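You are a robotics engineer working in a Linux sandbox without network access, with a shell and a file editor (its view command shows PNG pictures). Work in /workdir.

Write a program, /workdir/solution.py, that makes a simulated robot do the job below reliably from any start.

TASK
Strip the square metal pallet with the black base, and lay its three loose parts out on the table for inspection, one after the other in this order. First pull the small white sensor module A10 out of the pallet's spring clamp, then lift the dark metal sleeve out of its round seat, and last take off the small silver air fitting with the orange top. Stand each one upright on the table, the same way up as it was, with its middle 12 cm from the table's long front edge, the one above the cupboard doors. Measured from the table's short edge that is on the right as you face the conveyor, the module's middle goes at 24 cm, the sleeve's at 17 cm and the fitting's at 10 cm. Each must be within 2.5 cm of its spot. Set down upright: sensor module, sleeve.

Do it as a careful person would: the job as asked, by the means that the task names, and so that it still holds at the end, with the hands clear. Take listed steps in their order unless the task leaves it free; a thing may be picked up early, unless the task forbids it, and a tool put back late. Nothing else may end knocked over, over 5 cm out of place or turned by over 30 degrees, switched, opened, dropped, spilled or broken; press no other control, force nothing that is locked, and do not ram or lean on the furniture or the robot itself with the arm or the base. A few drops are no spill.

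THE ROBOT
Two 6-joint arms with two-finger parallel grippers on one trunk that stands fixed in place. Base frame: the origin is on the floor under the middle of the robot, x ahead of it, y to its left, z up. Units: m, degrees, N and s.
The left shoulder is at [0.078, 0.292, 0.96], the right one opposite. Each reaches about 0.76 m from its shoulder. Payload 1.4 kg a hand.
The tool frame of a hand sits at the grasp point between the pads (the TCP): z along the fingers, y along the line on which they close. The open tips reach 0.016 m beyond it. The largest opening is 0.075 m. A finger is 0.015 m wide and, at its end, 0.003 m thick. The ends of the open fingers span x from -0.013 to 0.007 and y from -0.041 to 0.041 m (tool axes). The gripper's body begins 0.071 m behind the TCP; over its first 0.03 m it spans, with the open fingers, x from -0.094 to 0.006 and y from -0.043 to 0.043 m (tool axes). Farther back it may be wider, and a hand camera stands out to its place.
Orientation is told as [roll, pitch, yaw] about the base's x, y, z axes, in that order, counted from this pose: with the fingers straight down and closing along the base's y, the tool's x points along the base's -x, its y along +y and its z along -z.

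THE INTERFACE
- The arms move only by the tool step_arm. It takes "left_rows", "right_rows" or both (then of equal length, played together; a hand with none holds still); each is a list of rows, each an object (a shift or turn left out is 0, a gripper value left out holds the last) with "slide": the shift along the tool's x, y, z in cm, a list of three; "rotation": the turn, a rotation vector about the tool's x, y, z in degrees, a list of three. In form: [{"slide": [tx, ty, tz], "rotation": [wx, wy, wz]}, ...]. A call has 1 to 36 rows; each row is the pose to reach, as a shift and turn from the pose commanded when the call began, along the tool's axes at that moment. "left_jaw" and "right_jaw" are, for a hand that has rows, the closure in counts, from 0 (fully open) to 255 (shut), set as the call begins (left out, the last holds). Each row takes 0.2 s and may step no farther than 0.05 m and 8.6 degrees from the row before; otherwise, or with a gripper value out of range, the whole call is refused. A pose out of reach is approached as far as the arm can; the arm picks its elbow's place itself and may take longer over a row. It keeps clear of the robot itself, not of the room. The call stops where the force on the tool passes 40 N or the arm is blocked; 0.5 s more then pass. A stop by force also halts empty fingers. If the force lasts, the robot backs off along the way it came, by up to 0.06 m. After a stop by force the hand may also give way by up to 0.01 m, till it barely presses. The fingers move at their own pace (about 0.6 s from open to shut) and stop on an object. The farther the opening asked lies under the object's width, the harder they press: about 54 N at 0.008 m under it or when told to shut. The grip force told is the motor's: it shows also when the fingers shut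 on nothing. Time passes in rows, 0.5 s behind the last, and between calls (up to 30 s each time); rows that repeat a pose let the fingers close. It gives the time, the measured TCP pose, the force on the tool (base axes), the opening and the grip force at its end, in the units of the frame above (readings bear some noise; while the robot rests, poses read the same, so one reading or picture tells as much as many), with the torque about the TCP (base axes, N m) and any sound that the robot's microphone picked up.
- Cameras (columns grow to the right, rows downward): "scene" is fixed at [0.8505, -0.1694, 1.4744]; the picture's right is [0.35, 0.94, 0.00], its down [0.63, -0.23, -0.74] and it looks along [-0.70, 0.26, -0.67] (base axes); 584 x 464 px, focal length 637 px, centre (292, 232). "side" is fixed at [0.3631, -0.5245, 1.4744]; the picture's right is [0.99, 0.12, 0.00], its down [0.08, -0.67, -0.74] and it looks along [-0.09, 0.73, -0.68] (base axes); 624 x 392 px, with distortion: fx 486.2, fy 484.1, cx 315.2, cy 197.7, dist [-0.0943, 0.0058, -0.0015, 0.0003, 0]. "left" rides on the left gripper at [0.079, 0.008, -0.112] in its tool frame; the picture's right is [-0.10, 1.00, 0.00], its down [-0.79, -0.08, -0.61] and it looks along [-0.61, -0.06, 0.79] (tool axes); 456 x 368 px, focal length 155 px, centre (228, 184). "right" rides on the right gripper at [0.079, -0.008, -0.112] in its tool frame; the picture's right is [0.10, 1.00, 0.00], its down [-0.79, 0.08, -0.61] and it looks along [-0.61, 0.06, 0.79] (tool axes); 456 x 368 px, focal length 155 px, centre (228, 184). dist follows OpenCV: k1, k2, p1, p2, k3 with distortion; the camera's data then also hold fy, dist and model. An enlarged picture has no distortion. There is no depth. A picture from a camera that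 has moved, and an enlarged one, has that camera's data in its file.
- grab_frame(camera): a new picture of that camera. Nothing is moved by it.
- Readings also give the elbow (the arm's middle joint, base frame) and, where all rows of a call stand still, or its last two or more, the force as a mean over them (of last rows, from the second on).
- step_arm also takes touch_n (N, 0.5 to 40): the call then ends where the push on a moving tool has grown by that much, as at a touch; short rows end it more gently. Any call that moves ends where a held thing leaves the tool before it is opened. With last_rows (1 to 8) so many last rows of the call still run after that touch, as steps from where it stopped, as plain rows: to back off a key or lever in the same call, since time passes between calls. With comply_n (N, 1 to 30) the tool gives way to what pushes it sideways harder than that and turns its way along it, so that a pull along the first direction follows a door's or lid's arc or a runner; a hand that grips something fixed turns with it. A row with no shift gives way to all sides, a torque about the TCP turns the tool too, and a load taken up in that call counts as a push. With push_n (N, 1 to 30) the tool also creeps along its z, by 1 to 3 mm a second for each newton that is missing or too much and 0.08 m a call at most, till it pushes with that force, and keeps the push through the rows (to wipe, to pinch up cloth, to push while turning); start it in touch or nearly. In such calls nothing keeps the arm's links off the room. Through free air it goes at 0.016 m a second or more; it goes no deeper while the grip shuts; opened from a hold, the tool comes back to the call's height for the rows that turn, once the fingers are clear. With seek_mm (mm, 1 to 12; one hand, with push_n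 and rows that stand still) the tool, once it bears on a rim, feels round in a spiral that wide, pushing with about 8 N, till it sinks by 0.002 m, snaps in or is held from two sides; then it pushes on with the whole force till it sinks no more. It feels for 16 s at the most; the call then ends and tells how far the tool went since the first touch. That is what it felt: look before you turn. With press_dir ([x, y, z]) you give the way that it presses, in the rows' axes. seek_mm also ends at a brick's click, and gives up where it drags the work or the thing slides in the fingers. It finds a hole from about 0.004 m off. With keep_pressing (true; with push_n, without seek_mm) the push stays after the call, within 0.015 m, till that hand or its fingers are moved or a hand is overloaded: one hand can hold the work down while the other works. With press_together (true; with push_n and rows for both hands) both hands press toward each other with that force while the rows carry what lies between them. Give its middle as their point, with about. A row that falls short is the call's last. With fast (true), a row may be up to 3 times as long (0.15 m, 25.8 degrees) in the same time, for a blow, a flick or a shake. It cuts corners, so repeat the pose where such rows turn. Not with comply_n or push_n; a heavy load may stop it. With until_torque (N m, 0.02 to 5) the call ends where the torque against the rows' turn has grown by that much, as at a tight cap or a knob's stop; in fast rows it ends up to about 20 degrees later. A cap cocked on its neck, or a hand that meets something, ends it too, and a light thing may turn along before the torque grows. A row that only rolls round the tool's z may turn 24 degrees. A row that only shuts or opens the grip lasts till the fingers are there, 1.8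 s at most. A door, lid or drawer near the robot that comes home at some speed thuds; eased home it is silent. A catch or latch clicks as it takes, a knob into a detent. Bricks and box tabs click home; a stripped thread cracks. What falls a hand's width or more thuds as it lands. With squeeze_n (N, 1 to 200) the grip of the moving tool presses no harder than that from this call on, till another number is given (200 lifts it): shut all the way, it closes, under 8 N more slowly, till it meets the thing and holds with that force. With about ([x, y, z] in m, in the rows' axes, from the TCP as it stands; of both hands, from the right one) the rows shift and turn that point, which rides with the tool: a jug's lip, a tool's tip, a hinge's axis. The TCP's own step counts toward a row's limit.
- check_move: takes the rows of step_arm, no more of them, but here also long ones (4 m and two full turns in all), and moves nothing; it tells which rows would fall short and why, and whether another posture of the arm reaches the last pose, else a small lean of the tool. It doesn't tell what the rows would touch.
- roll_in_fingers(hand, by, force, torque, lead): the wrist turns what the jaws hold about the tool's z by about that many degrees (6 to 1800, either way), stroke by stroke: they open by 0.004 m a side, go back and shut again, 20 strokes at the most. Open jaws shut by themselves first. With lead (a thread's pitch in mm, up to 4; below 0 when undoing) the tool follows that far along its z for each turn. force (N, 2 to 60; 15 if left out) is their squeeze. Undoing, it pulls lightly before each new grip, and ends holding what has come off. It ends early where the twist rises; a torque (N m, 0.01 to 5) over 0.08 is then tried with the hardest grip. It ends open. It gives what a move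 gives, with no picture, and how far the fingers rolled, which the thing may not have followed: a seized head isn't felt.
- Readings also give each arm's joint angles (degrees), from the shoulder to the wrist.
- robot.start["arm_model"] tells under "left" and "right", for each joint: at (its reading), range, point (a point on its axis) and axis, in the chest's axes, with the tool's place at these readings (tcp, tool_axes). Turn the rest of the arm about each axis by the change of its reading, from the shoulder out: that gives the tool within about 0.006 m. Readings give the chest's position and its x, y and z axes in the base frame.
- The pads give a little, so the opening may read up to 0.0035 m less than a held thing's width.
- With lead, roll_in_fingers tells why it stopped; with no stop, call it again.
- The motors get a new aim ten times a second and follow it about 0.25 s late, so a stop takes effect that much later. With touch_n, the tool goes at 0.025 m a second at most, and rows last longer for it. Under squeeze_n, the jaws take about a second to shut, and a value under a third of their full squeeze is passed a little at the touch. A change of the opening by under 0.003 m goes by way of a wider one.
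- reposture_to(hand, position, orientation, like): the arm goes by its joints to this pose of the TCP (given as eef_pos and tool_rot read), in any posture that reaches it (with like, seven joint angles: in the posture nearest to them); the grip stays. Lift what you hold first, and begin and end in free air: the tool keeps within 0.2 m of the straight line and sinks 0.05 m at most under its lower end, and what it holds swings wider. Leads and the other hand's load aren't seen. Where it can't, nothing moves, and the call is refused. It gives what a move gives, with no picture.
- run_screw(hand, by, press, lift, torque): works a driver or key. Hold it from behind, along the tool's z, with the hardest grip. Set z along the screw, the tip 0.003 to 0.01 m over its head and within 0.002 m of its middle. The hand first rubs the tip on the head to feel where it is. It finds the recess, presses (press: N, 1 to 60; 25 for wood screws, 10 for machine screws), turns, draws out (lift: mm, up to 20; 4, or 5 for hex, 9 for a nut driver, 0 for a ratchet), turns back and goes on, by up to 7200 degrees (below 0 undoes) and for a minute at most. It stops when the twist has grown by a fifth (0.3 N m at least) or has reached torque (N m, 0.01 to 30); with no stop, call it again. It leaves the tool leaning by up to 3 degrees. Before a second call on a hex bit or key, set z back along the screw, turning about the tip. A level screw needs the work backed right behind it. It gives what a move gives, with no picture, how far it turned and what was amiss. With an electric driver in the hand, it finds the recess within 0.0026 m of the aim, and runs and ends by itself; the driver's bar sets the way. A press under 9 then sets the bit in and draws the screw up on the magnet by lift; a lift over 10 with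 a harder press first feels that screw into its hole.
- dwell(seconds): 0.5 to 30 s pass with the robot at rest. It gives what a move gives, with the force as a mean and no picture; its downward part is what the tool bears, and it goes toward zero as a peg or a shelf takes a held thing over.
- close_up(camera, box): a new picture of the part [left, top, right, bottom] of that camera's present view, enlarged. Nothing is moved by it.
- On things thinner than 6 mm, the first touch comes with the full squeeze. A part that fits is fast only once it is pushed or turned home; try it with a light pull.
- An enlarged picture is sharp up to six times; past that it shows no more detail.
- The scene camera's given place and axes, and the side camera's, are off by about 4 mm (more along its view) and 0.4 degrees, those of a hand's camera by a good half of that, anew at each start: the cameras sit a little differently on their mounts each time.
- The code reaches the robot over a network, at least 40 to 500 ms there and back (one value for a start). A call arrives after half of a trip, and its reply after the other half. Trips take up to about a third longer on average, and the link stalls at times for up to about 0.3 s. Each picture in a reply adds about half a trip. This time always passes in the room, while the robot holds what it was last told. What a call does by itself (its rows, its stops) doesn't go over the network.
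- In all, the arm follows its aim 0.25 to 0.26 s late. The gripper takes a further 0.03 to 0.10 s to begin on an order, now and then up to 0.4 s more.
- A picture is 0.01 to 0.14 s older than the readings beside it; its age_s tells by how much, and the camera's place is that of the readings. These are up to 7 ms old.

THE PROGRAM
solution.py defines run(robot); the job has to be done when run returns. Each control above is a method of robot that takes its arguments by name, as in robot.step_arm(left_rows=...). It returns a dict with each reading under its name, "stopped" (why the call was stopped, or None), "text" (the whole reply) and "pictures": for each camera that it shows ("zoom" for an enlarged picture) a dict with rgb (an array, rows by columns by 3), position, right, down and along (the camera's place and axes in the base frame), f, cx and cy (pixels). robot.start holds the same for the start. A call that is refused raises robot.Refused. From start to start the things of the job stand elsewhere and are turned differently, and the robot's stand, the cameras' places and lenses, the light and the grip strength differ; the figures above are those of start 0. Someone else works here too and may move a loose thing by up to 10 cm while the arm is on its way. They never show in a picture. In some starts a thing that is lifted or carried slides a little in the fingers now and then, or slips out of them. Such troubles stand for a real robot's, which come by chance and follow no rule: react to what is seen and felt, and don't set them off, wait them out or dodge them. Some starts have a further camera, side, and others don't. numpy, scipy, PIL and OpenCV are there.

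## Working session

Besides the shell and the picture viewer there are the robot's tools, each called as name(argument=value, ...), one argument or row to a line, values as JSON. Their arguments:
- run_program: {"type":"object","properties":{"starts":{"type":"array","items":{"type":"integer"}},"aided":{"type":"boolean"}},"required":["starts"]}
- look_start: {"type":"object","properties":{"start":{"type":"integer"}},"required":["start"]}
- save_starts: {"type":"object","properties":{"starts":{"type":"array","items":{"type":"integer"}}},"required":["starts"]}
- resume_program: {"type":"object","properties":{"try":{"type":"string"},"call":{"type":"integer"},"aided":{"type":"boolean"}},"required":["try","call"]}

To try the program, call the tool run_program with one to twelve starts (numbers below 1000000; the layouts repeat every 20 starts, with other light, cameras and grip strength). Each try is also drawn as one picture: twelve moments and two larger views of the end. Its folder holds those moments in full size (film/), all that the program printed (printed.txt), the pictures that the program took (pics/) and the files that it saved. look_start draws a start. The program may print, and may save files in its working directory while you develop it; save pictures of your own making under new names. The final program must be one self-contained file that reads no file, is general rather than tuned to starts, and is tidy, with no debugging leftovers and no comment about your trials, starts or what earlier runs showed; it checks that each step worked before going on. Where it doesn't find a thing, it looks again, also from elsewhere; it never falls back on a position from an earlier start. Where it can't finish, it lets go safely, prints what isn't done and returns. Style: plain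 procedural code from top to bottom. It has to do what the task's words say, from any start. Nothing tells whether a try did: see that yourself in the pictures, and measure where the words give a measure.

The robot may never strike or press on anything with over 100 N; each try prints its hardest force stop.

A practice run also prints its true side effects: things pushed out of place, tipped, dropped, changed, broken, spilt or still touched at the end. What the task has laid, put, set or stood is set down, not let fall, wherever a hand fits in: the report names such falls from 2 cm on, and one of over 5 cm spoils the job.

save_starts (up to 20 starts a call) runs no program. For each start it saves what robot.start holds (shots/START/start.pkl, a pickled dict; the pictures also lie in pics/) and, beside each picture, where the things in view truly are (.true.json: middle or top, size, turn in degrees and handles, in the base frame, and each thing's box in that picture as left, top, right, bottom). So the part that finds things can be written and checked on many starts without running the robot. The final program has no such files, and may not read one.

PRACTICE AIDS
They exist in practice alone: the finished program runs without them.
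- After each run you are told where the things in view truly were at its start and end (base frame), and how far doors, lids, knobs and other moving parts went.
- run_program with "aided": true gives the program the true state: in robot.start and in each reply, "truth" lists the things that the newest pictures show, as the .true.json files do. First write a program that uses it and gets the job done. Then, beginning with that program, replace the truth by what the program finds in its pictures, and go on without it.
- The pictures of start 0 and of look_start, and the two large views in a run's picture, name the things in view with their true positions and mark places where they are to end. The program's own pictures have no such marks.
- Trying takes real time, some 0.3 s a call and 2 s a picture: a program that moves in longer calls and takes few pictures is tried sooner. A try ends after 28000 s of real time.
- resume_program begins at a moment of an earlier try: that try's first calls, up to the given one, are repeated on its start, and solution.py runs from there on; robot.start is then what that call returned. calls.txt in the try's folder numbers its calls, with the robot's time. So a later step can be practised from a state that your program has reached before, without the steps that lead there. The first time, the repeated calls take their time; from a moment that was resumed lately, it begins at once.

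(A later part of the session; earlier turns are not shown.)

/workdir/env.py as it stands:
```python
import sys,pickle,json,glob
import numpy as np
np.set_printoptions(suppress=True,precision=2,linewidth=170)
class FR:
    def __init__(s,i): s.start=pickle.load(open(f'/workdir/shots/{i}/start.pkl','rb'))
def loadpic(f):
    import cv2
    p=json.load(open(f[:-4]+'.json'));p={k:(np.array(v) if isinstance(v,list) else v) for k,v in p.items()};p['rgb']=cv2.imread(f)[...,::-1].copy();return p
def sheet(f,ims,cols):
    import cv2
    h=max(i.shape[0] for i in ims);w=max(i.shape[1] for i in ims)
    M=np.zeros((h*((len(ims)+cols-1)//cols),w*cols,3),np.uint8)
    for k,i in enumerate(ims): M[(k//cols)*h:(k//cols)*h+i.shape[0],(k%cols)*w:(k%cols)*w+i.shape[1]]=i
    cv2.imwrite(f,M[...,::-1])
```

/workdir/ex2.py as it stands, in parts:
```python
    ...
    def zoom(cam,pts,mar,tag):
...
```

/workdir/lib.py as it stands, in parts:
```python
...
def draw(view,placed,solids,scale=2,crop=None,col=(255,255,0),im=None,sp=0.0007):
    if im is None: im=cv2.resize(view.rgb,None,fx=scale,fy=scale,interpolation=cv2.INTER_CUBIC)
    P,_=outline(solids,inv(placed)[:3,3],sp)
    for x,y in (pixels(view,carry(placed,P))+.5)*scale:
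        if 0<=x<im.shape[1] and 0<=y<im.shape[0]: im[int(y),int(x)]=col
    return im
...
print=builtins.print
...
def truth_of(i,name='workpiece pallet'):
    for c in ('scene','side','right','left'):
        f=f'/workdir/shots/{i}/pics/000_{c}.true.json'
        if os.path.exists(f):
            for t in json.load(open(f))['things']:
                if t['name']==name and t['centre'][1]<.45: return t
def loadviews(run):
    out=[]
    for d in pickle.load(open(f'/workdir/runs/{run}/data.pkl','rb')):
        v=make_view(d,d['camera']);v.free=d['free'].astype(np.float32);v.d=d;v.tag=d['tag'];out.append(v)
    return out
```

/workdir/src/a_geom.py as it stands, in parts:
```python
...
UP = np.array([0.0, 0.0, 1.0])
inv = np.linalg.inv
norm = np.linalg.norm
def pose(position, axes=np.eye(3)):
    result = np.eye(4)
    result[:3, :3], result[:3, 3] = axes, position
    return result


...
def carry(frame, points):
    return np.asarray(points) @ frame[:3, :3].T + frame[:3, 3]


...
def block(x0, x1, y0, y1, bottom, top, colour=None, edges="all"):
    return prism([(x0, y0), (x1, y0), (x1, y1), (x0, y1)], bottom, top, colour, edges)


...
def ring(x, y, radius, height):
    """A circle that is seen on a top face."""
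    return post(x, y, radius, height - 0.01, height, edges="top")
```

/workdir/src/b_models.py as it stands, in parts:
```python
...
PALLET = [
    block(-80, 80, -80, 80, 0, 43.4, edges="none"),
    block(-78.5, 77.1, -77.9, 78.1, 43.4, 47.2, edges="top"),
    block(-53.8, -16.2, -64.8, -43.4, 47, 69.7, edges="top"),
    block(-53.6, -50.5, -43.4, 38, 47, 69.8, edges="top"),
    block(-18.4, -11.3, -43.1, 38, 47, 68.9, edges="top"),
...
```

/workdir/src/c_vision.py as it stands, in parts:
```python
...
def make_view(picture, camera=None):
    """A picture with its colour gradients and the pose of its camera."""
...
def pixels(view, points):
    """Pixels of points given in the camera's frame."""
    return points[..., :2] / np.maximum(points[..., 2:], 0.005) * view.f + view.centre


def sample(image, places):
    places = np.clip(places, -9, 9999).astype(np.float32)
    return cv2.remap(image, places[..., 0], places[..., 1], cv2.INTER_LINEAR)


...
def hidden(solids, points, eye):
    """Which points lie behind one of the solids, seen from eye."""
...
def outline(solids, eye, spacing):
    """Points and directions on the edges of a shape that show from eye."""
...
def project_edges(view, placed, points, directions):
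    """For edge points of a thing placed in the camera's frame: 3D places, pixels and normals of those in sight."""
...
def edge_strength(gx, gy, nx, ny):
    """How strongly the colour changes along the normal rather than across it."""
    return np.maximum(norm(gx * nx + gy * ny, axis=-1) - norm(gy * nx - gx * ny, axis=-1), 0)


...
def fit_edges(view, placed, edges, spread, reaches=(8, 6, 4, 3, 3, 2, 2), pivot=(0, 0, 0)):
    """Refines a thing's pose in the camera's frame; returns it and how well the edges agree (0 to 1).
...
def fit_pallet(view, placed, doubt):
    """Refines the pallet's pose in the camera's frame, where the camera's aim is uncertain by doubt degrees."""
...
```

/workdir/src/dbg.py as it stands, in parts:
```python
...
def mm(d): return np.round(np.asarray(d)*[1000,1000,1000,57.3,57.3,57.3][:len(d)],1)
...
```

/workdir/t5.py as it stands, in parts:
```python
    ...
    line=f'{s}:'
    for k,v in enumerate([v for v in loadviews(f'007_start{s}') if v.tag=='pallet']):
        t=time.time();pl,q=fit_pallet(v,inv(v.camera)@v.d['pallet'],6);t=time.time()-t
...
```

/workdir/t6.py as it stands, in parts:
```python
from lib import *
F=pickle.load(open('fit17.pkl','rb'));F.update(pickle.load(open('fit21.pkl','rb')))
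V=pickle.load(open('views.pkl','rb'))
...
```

View /workdir/v1.png

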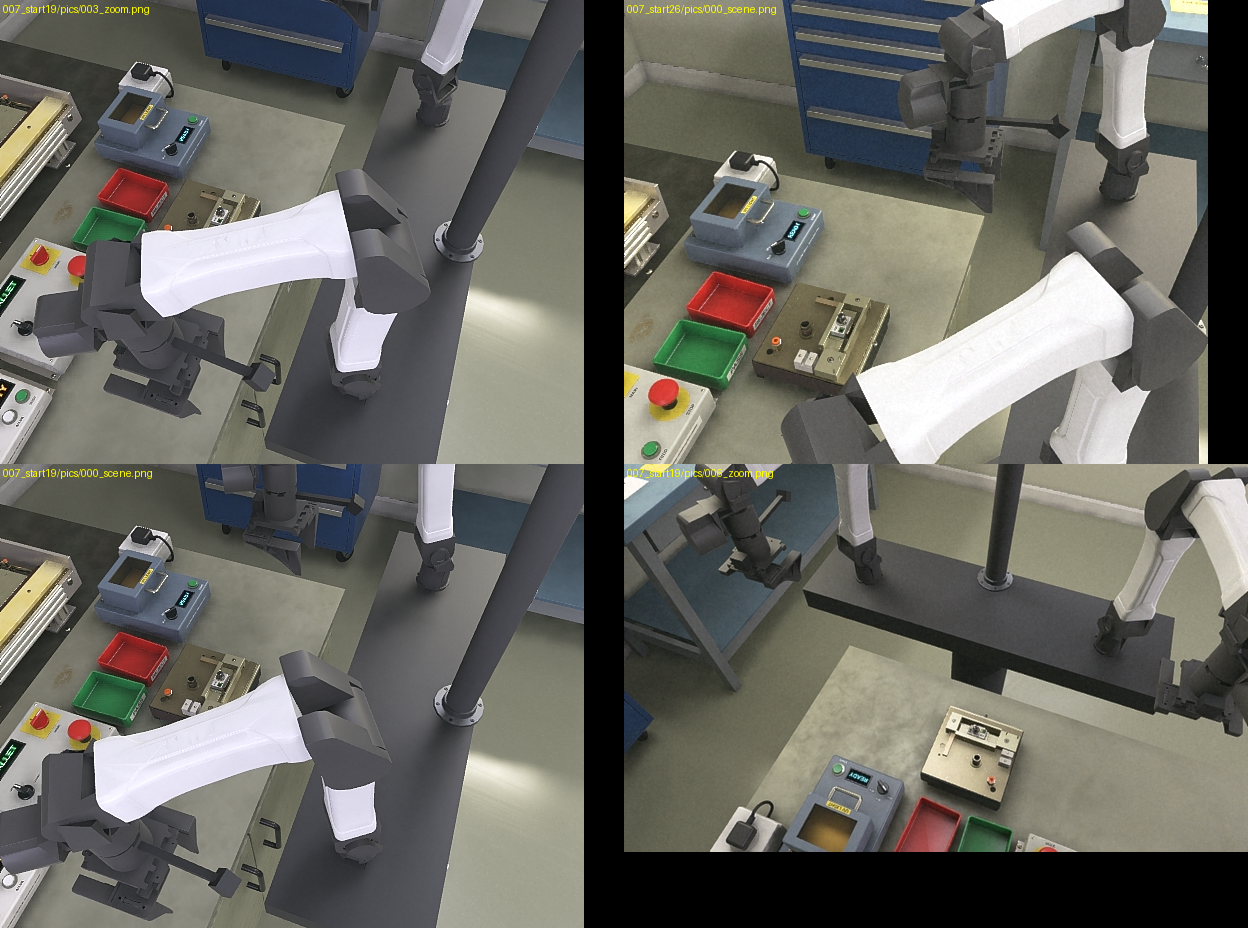

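```bash
cd /workdir && cat > m5.py <<'EOF'
from lib import *
F={**pickle.load(open('fit17.pkl','rb')),**pickle.load(open('fit21.pkl','rb'))}
vs=[];pls=[]
for s in (17,18,19,20,21,22,23,26):
    V=[v for v in loadviews(f'007_start{s}') if v.tag=='pallet']
    for k,v in enumerate(V):
        if (s+k)%2==0 or k==1: vs.append(v);pls.append(F[s,k])
for s in (17,20,21,22,23):
    for f in sorted(glob.glob(f'runs/007_start{s}/pics/*zoom.png'))[:4]:
        p=loadpic(f)
        if p['f']>1200:
            v=make_view(p);c=truth_of(s%20)['centre']
            pl,q=fit_pallet(v,inv(v.camera)@pose([c[0],c[1],.8]),2)
            if q>.55: vs.append(v);pls.append(pl)
print(len(vs))
spec=[('block',[-80,80,-80,80,14,43.4],'all'),
('block',[-75,77.1,-77.9,78.1,43.4,47.2],'top'),
('block',[-80,-76.5,-78,78,43,48.5],'all'),
('block',[-53.8,-16.2,-64.8,-43.4,47,69.7],'all'),
('block',[-53.6,-50.5,-43.4,38,47,69.8],'all'),
('block',[-18.4,-11.3,-43.1,38,47,68.9],'all'),
('block',[-54,-20.2,38,75.8,47,63],'all'),
('block',[-16.1,-5,51.9,73.8,62,66.4],'top'),
('block',[.4,11.6,51.9,73.8,62,66.4],'top'),
('block',[-16.1,11.6,51.9,73.8,47,62],'all'),
('block',[-16,31.7,-52.9,-43.9,50,54.6],'all'),
('block',[-42,-18.4,-39,38,47,59],'none'),
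('post',[21,11.8,11.4,47,51.6],'all'),
('post',[-49,45,1.5,63,73],'all'),('post',[-49,70,1.5,63,73],'all'),
('post',[-84,0,4,44,47],'top'),
('ring',[-36,-54.9,3.9,70],''),('ring',[-36,53.9,4.9,63.1],''),('ring',[12.7,-60.2,5.4,47.4],''),('ring',[32.3,-59.3,2.2,47.4],''),('ring',[59.7,57.9,5.2,47.4],'')]
def build(k,p,e): return ring(*p) if k=='ring' else globals()[k](*p,edges=e)
def solids(): return [build(*s) for s in spec]
def sc(sol,allsol):
    t=0;n=0
    for v,pl in zip(vs,pls):
        eye=inv(pl)[:3,3];P,D=outline([sol],eye,.002);k=~hidden(allsol,P,eye)
        if not k.any(): continue
        sp,px,nn=project_edges(v,pl,P[k],D[k])
        if len(px)<1: continue
        s=edge_strength(sample(v.gx,px[None])[0],sample(v.gy,px[None])[0],nn[:,:1],nn[:,1:]);t+=np.sum(s/(s+.08));n+=len(s)
    return t/max(n,1)
for it in range(4):
    S=solids()
    for j,(k,p,e) in enumerate(spec):
        if e=='none': continue
        for i in range(len(p)):
            if k=='block' and i==4 and (e=='top' or p[4]==47): continue
            if k=='post' and i==3 and (e=='top' or p[3] in(47,63)): continue
            c=[]
            for d in ((-2,-1,-.5,0,.5,1,2) if it<2 and j in(0,2,9,13,14,15) else (-.5,-.2,0,.2,.5)):
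                q=list(p);q[i]+=d
                if k=='post' and q[2]<.8: continue
                o=S[:j]+S[j+1:];c.append((sc(build(k,q,e),o),d))
            p[i]=round(p[i]+max(c)[1],1)
        S[j]=build(k,p,e)
    PALLET[:]=S
    R=[fit_edges(v,pl,pallet_edges,[.02,.02,.02,3,3,3],pivot=UP*.047) for v,pl in zip(vs,pls)];pls=[r[0] for r in R]
    print(it,np.mean([r[1] for r in R]),flush=True)
for j,(k,p,e) in enumerate(spec):
    print(k,p,e,round(sc(S[j],S),2) if e!='none' else '', round(sc(build(k,p,'top'),S),2))
pickle.dump(spec,open('spec.pkl','wb'))
ims=[draw(v,pl,S,2) for v,pl in [(vs[i],pls[i]) for i in (0,1,-1,-2)]]
sheet('v1.png',ims,2)
EOF
time python m5.py
```

```text
41
0 0.5045088122291917
1 0.498503127757537
2 0.5224411030600471
3 0.5220888394478342
block [-80.5, 80, -79, 77.8, 17.2, 43.4] all 0.47 0.62
block [-74.3, 76.3, -77.9, 77.9, 43.4, 47.2] top 0.61 0.61
block [-80.5, -74.5, -76.5, 76.2, 42.5, 48.7] all 0.6 0.58
block [-54.0, -16.4, -64.8, -43.4, 47, 69.3] all 0.58 0.63
block [-53.4, -50.5, -43.7, 38.2, 47, 69.6] all 0.63 0.65
block [-18.1, -11.5, -43.8, 37.8, 47, 69.1] all 0.6 0.61
block [-54, -20.6, 38, 75.8, 47, 63] all 0.57 0.63
block [-16.1, -5.2, 52.2, 73.6, 62, 66.4] top 0.74 0.74
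block [0.4, 11.2, 52.1, 73.4, 62, 66.4] top 0.74 0.74
block [-18.7, 11.6, 51.9, 73.8, 47, 60.1] all 0.46 0.45
block [-15.0, 31.5, -52.7, -44.1, 48.8, 54.8] all 0.57 0.66
block [-42, -18.4, -39, 38, 47, 59] none  0.34
post [20.6, 11.8, 11.6, 47, 52.0] all 0.33 0.34
post [-50.8, 47.2, 0.8, 63, 70.5] all 0.2 0.23
post [-48.8, 71.7, 1.5, 63, 68.6] all 0.44 0.31
post [-82.3, -1.8, 4, 44, 45.5] top 0.44 0.44
ring [-36.2, -54.9, 4.2, 70]  0.62 0.62
ring [-36, 53.9, 5.1, 62.9]  0.71 0.71
ring [12.3, -60.2, 5.4, 47.8]  0.63 0.63
ring [31.9, -59.1, 2.2, 47.4]  0.8 0.8
ring [59.3, 58.2, 5.2, 47.6]  0.57 0.57
real	2m6.504s
user	2m6.257s
sys	0m0.380s
```

View /workdir/v1.png

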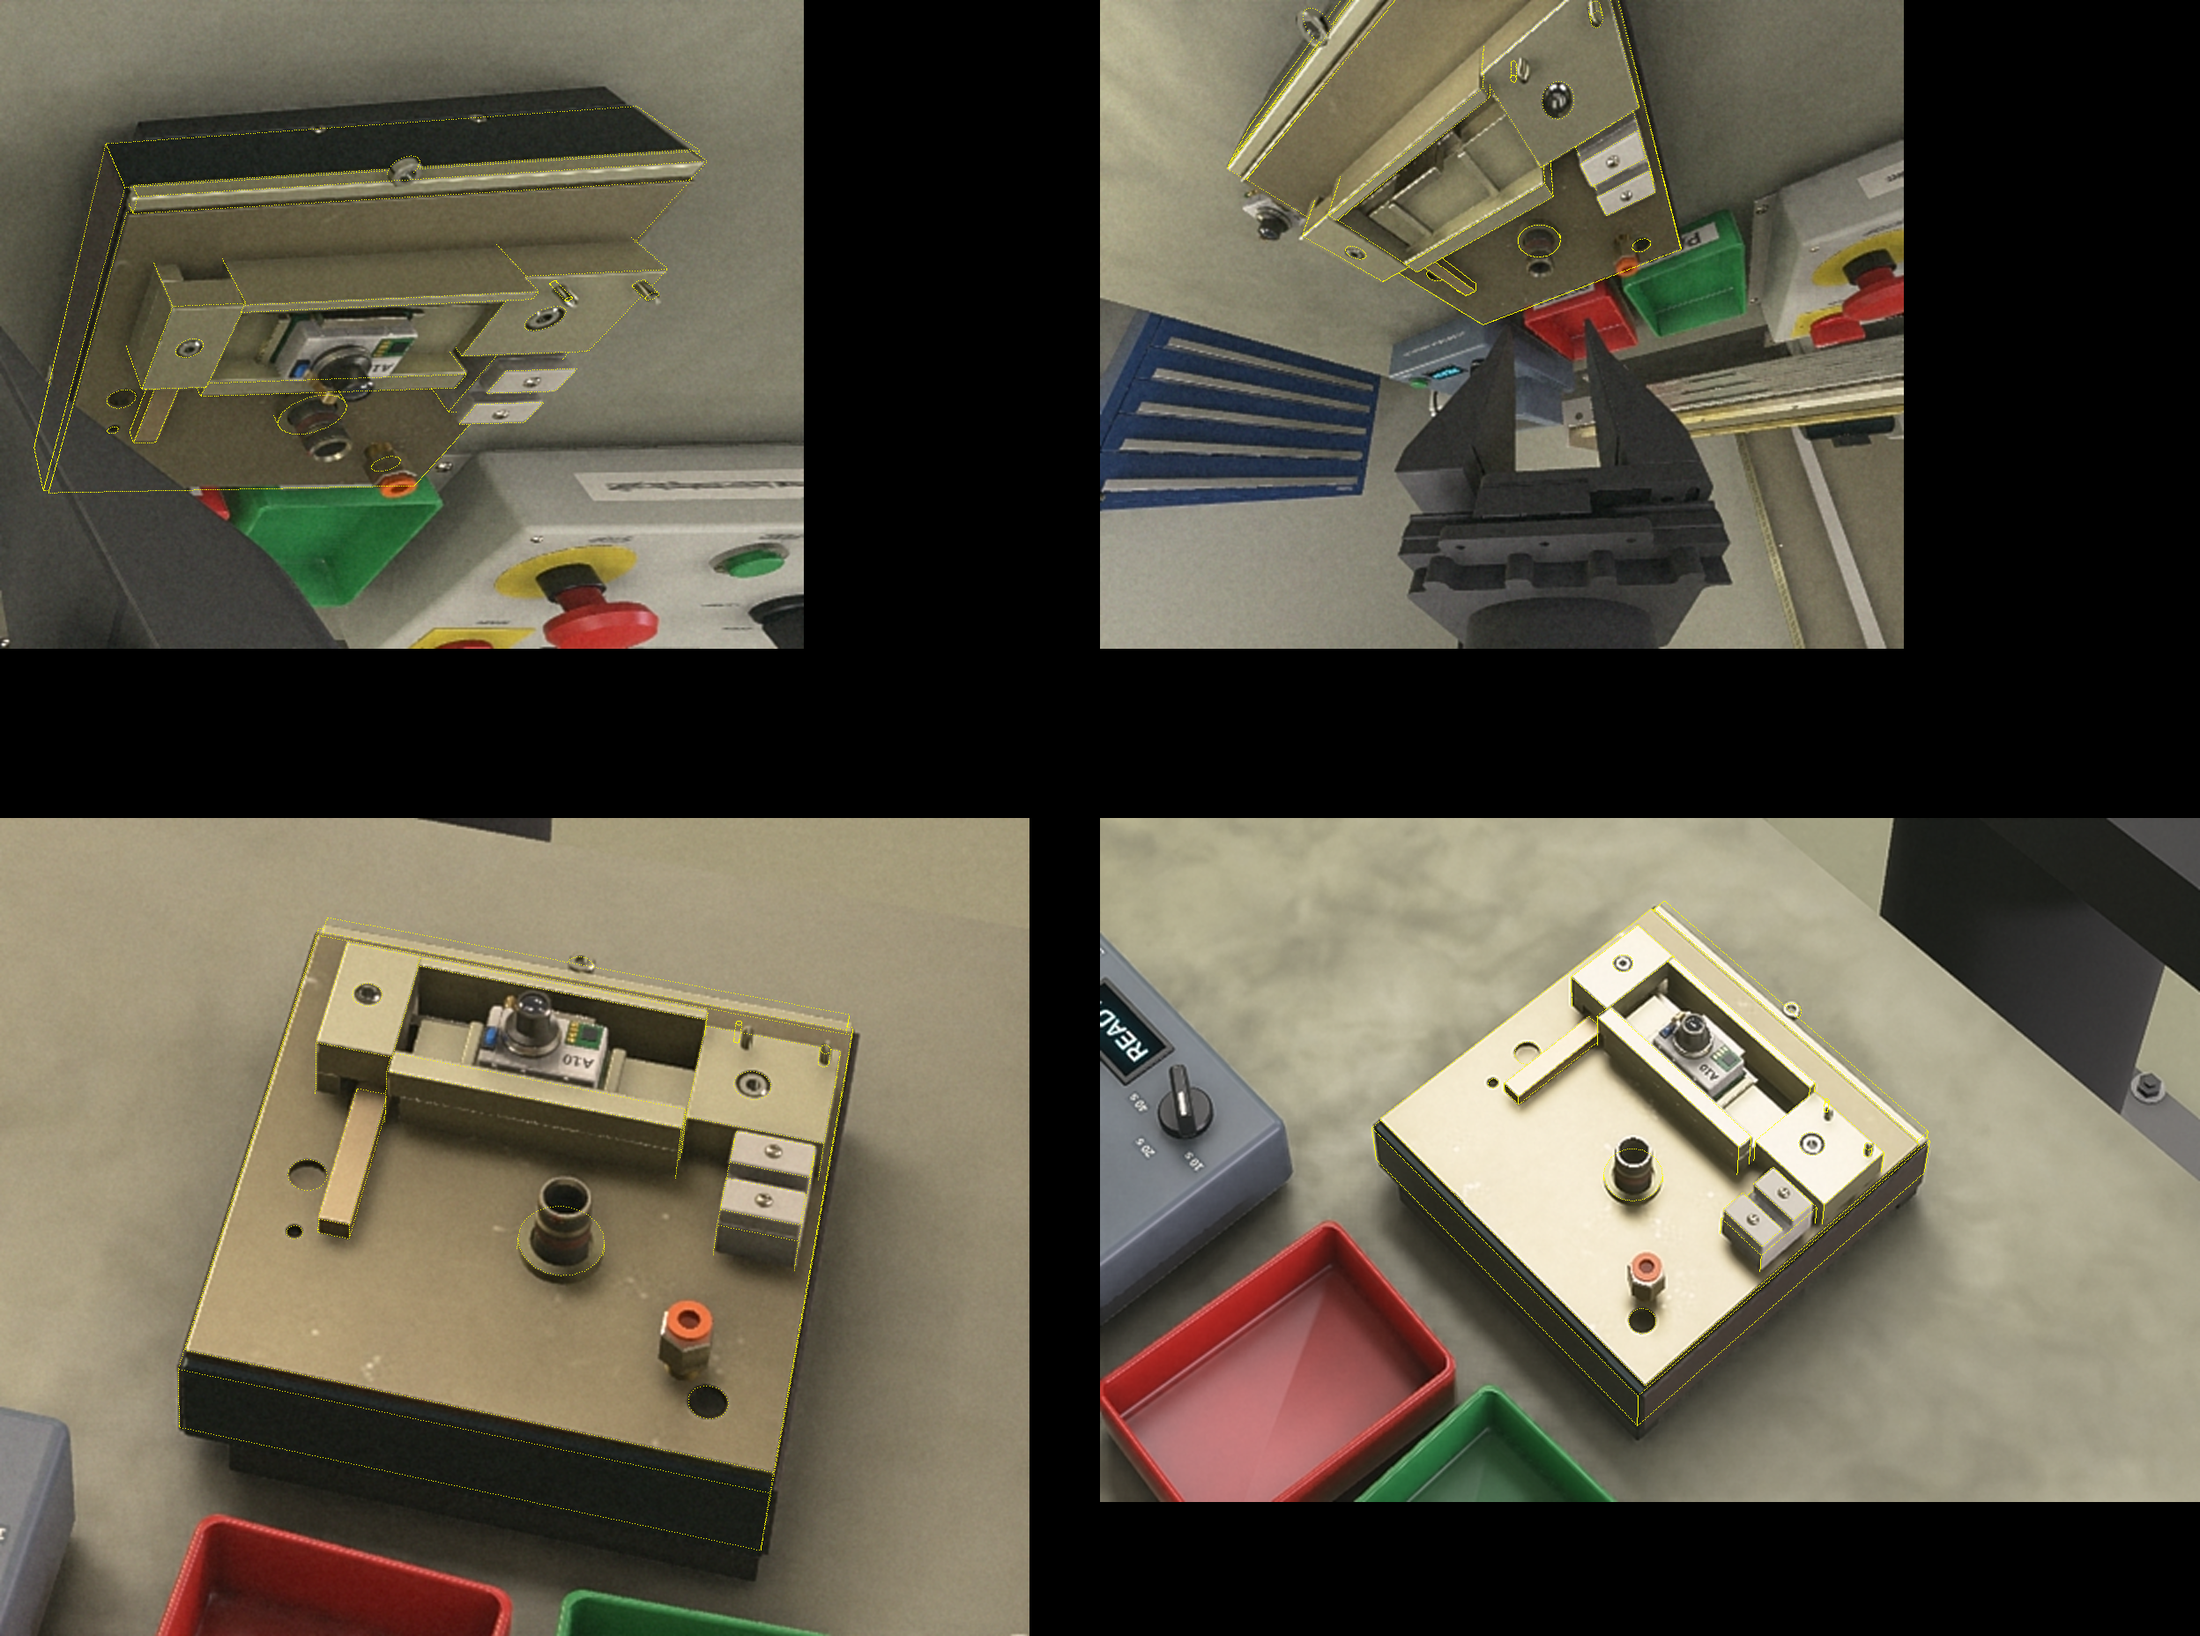

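```bash
cd /workdir && cat > m6.py <<'EOF'
from lib import *
import matplotlib; matplotlib.use('Agg'); import matplotlib.pyplot as plt
F={**pickle.load(open('fit17.pkl','rb')),**pickle.load(open('fit21.pkl','rb'))}
PALLET[1].edges='none'
E=lambda eye: outline(PALLET,eye,.001)
vs=[];pls=[];kind=[]
for s in (17,18,19,20,21,22,23,26):
    V=[v for v in loadviews(f'007_start{s}') if v.tag=='pallet']
    for k,v in enumerate(V):
        vs.append(v);pls.append(F[s,k]);kind.append(0)
for s in (17,18,19,20,21,22,23,26):
    for f in sorted(glob.glob(f'runs/007_start{s}/pics/*zoom.png'))[:4]:
        p=loadpic(f)
        if p['f']>1200:
            v=make_view(p);c=truth_of(s%20)['centre'];PALLET[1].edges='top'
            pl,q=fit_pallet(v,inv(v.camera)@pose([c[0],c[1],.8]),2)
            if q>.55: vs.append(v);pls.append(pl);kind.append(1)
fig,ax=plt.subplots(1,4,figsize=(20,10))
A=np.arange(68,90,.25);Z=np.arange(-3,53,.25)
for a,(axis,sg) in zip(ax,[(0,-1),(0,1),(1,-1),(1,1)]):
    tot=np.zeros((len(Z),len(A)));n=tot.copy()
    for v,pl,kd in zip(vs,pls,kind):
        eye=inv(pl)[:3,3];acc=np.zeros_like(tot);c=np.zeros_like(tot)
        for t in np.linspace(-60,60,12):
            P=np.zeros((len(Z),len(A),3));P[...,axis]=sg*A;P[...,1-axis]=t;P[...,2]=Z[:,None];P/=1000
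            D=np.zeros(3);D[1-axis]=1e-4
            px=pixels(v,carry(pl,P));tg=pixels(v,carry(pl,P+D))-px;tg/=norm(tg,axis=-1,keepdims=True)
            s=edge_strength(sample(v.gx,px),sample(v.gy,px),-tg[...,1:],tg[...,:1]);ok=sample(v.free,px)>.99
            ok&=~hidden([block(-76,76,-76,76,20,44)],P.reshape(-1,3),eye).reshape(ok.shape)
            acc+=ok*s/(s+.08);c+=ok
        w=(3 if kd else 1)/12;tot+=acc*w;n+=c*w
    a.imshow(tot/(n+3),origin='lower',extent=[A[0],A[-1],Z[0],Z[-1]],cmap='turbo');a.set_title(f'axis{axis} sign{sg}');a.set_yticks(range(0,52,2));a.set_xticks(range(68,90,2))
plt.tight_layout();plt.savefig('v1.png',dpi=80)
EOF
time python m6.py
```

```text
Traceback (most recent call last):
  File "/workdir/m6.py", line 2, in <module>
    import matplotlib; matplotlib.use('Agg'); import matplotlib.pyplot as plt
    ^^^^^^^^^^^^^^^^^
ModuleNotFoundError: No module named 'matplotlib'

real	0m0.321s
user	0m0.492s
sys	0m0.024s
```

View /workdir/v1.png

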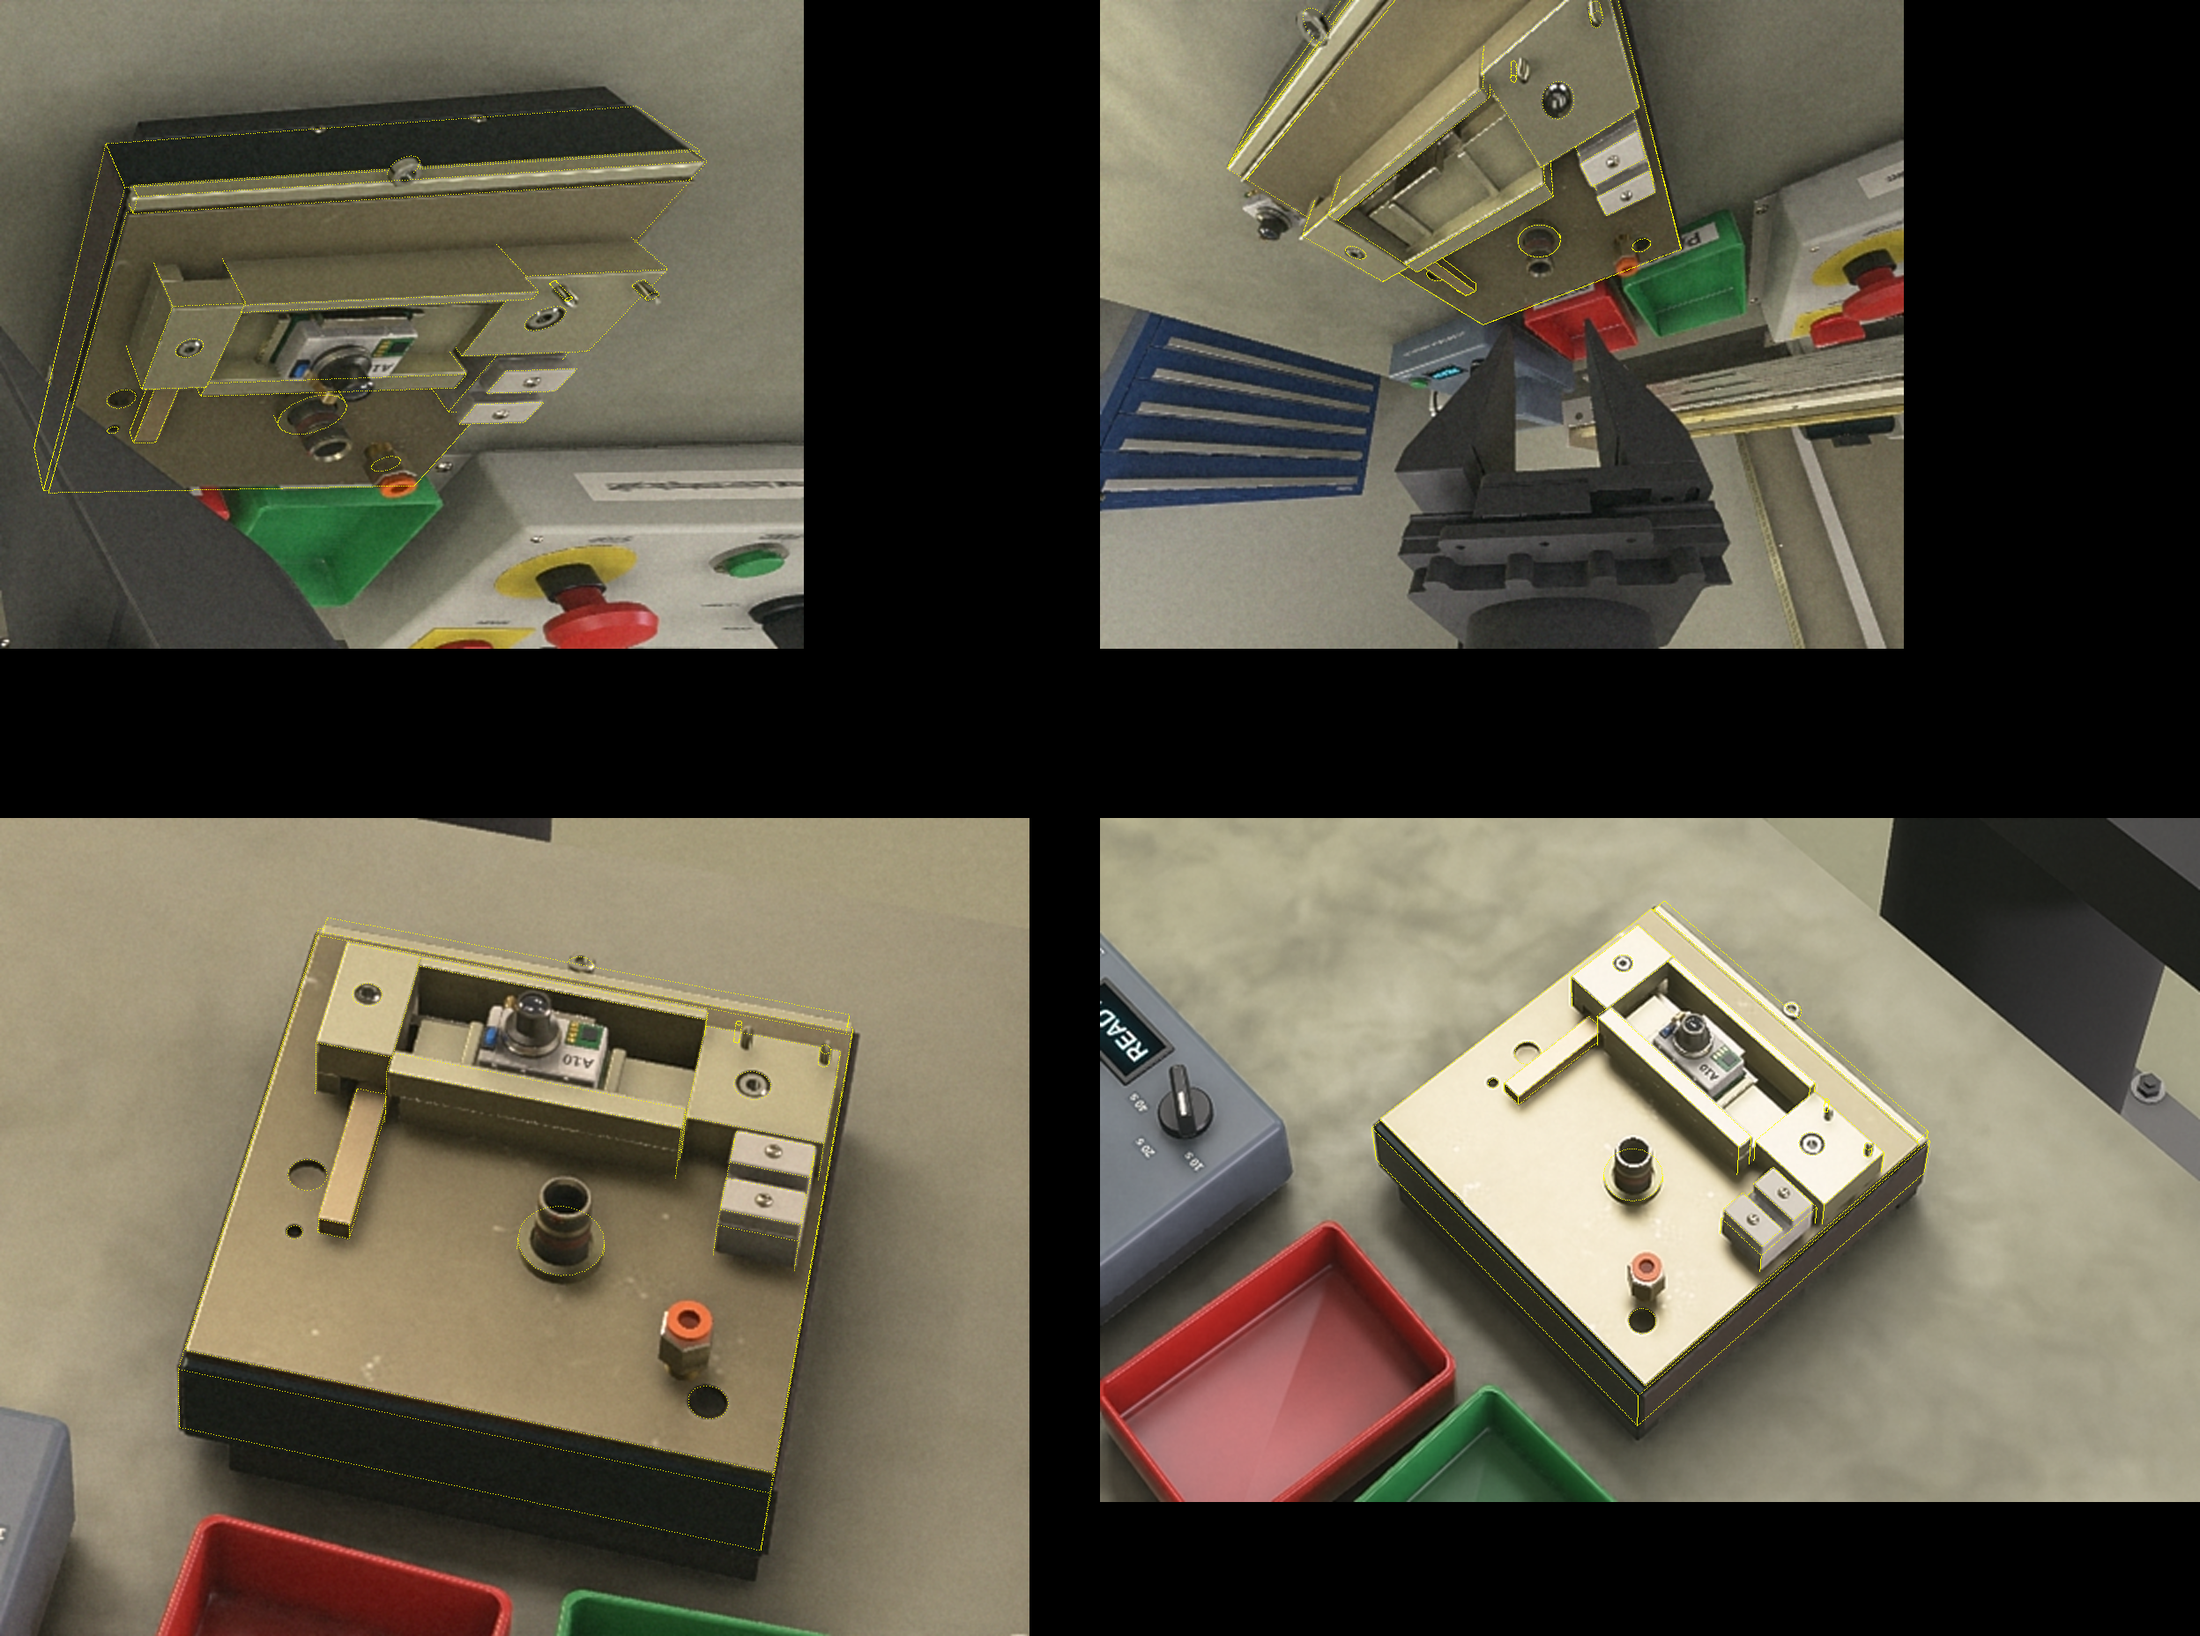

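```bash
cd /workdir && python - <<'EOF'
s=open('m6.py').read()
s=s.replace("import matplotlib; matplotlib.use('Agg'); import matplotlib.pyplot as plt\n","").replace("fig,ax=plt.subplots(1,4,figsize=(20,10))","ims=[];ax=range(4)")
i=s.index("    a.imshow")
s=s[:i]+'''    m=tot/(n+3);im=cv2.applyColorMap(cv2.resize((m/m.max()*255).astype(np.uint8)[::-1],None,fx=3,fy=3),cv2.COLORMAP_TURBO)[...,::-1].copy()
    for z in range(0,52,5): cv2.putText(im,f'-{z}',(0,int((Z[-1]-z)*12)+4),0,.4,(255,255,255))
    for x in range(70,90,5): cv2.putText(im,f'|{x}',(int((x-A[0])*12),10),0,.4,(255,255,255))
    ims.append(im)
    pk=(m==cv2.dilate(m,np.ones((7,7))))&(m>.35)
    print(axis,sg,[(float(A[j]),float(Z[i]),round(float(m[i,j]),2)) for i,j in zip(*np.nonzero(pk))])
sheet('v1.png',ims,4)
'''
open('m6.py','w').write(s)
EOF
rm v1.png; time python m6.py
```

```text
0 -1 [(68.75, -3.0, 0.36), (76.25, -3.0, 0.38), (80.0, 3.5, 0.58), (74.5, 6.75, 0.38), (75.5, 8.75, 0.39), (81.0, 17.25, 0.39), (76.75, 28.75, 0.37), (76.5, 29.75, 0.38), (77.5, 32.0, 0.39), (76.75, 36.0, 0.55), (79.25, 39.25, 0.62), (77.75, 43.75, 0.49), (79.25, 46.25, 0.64), (75.25, 47.25, 0.68), (74.75, 48.5, 0.67), (76.0, 50.25, 0.57), (80.25, 52.75, 0.36)]
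0 1 [(80.25, 1.75, 0.44), (76.0, 38.25, 0.49), (78.25, 40.75, 0.44), (76.0, 42.5, 0.6), (80.25, 44.0, 0.55), (77.0, 47.0, 0.68), (81.75, 50.25, 0.36), (82.0, 52.75, 0.4)]
1 -1 [(77.0, 36.25, 0.46), (77.5, 39.5, 0.43), (76.0, 40.5, 0.62), (76.0, 42.0, 0.61), (78.0, 47.0, 0.57)]
1 1 [(79.0, -3.0, 0.42), (79.0, -0.25, 0.42), (80.5, 1.75, 0.38), (81.0, 4.0, 0.38), (78.75, 11.0, 0.39), (77.5, 38.0, 0.51), (76.25, 42.0, 0.51), (78.0, 47.0, 0.39)]
real	0m42.544s
user	0m42.186s
sys	0m0.524s
```

View /workdir/v1.png

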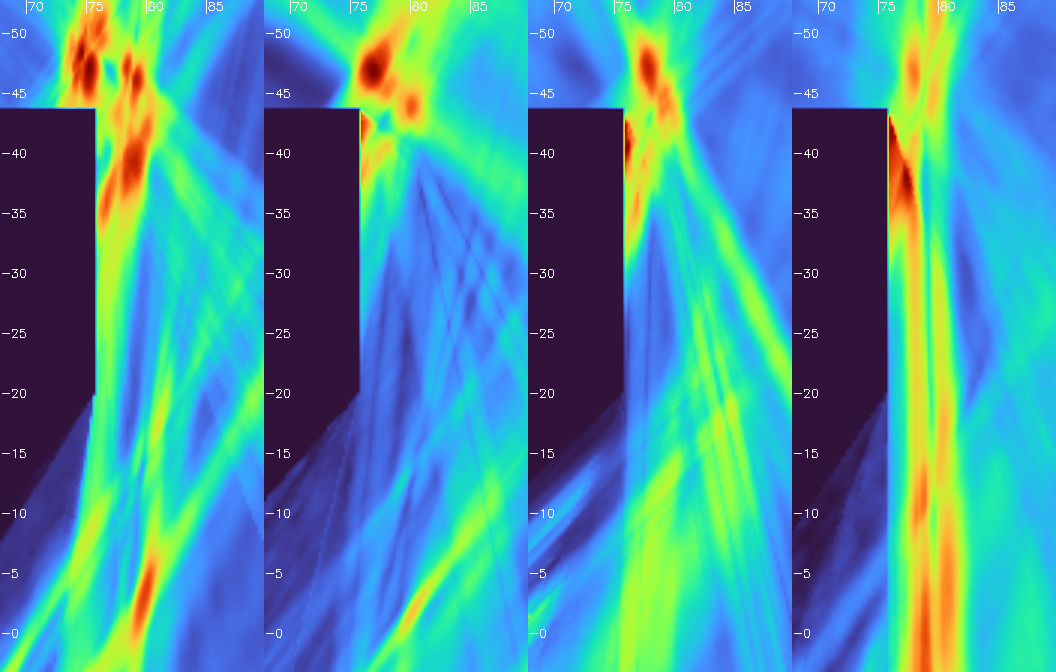

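```bash
cd /workdir && cat > t7.py <<'EOF'
from lib import *
ims=[]
for s in (17,19,21,23):
    V=loadviews(f'007_start{s}')
    a=[v for v in V if v.tag=='survey'][0];b=[v for v in V if v.tag=='survey2'][-1]
    print(mm((inv(a.d['pallet'])@a.camera)[:3,3]))
    ims+=[a.rgb,b.rgb]
sheet('v1.png',ims,4)
EOF
rm v1.png; python t7.py
```

```text
[-222.1 -157.8  256.6]
[-218.9 -148.8  259.2]
[-220.3 -151.5  260.4]
[-220.6 -157.7  259.5]
```

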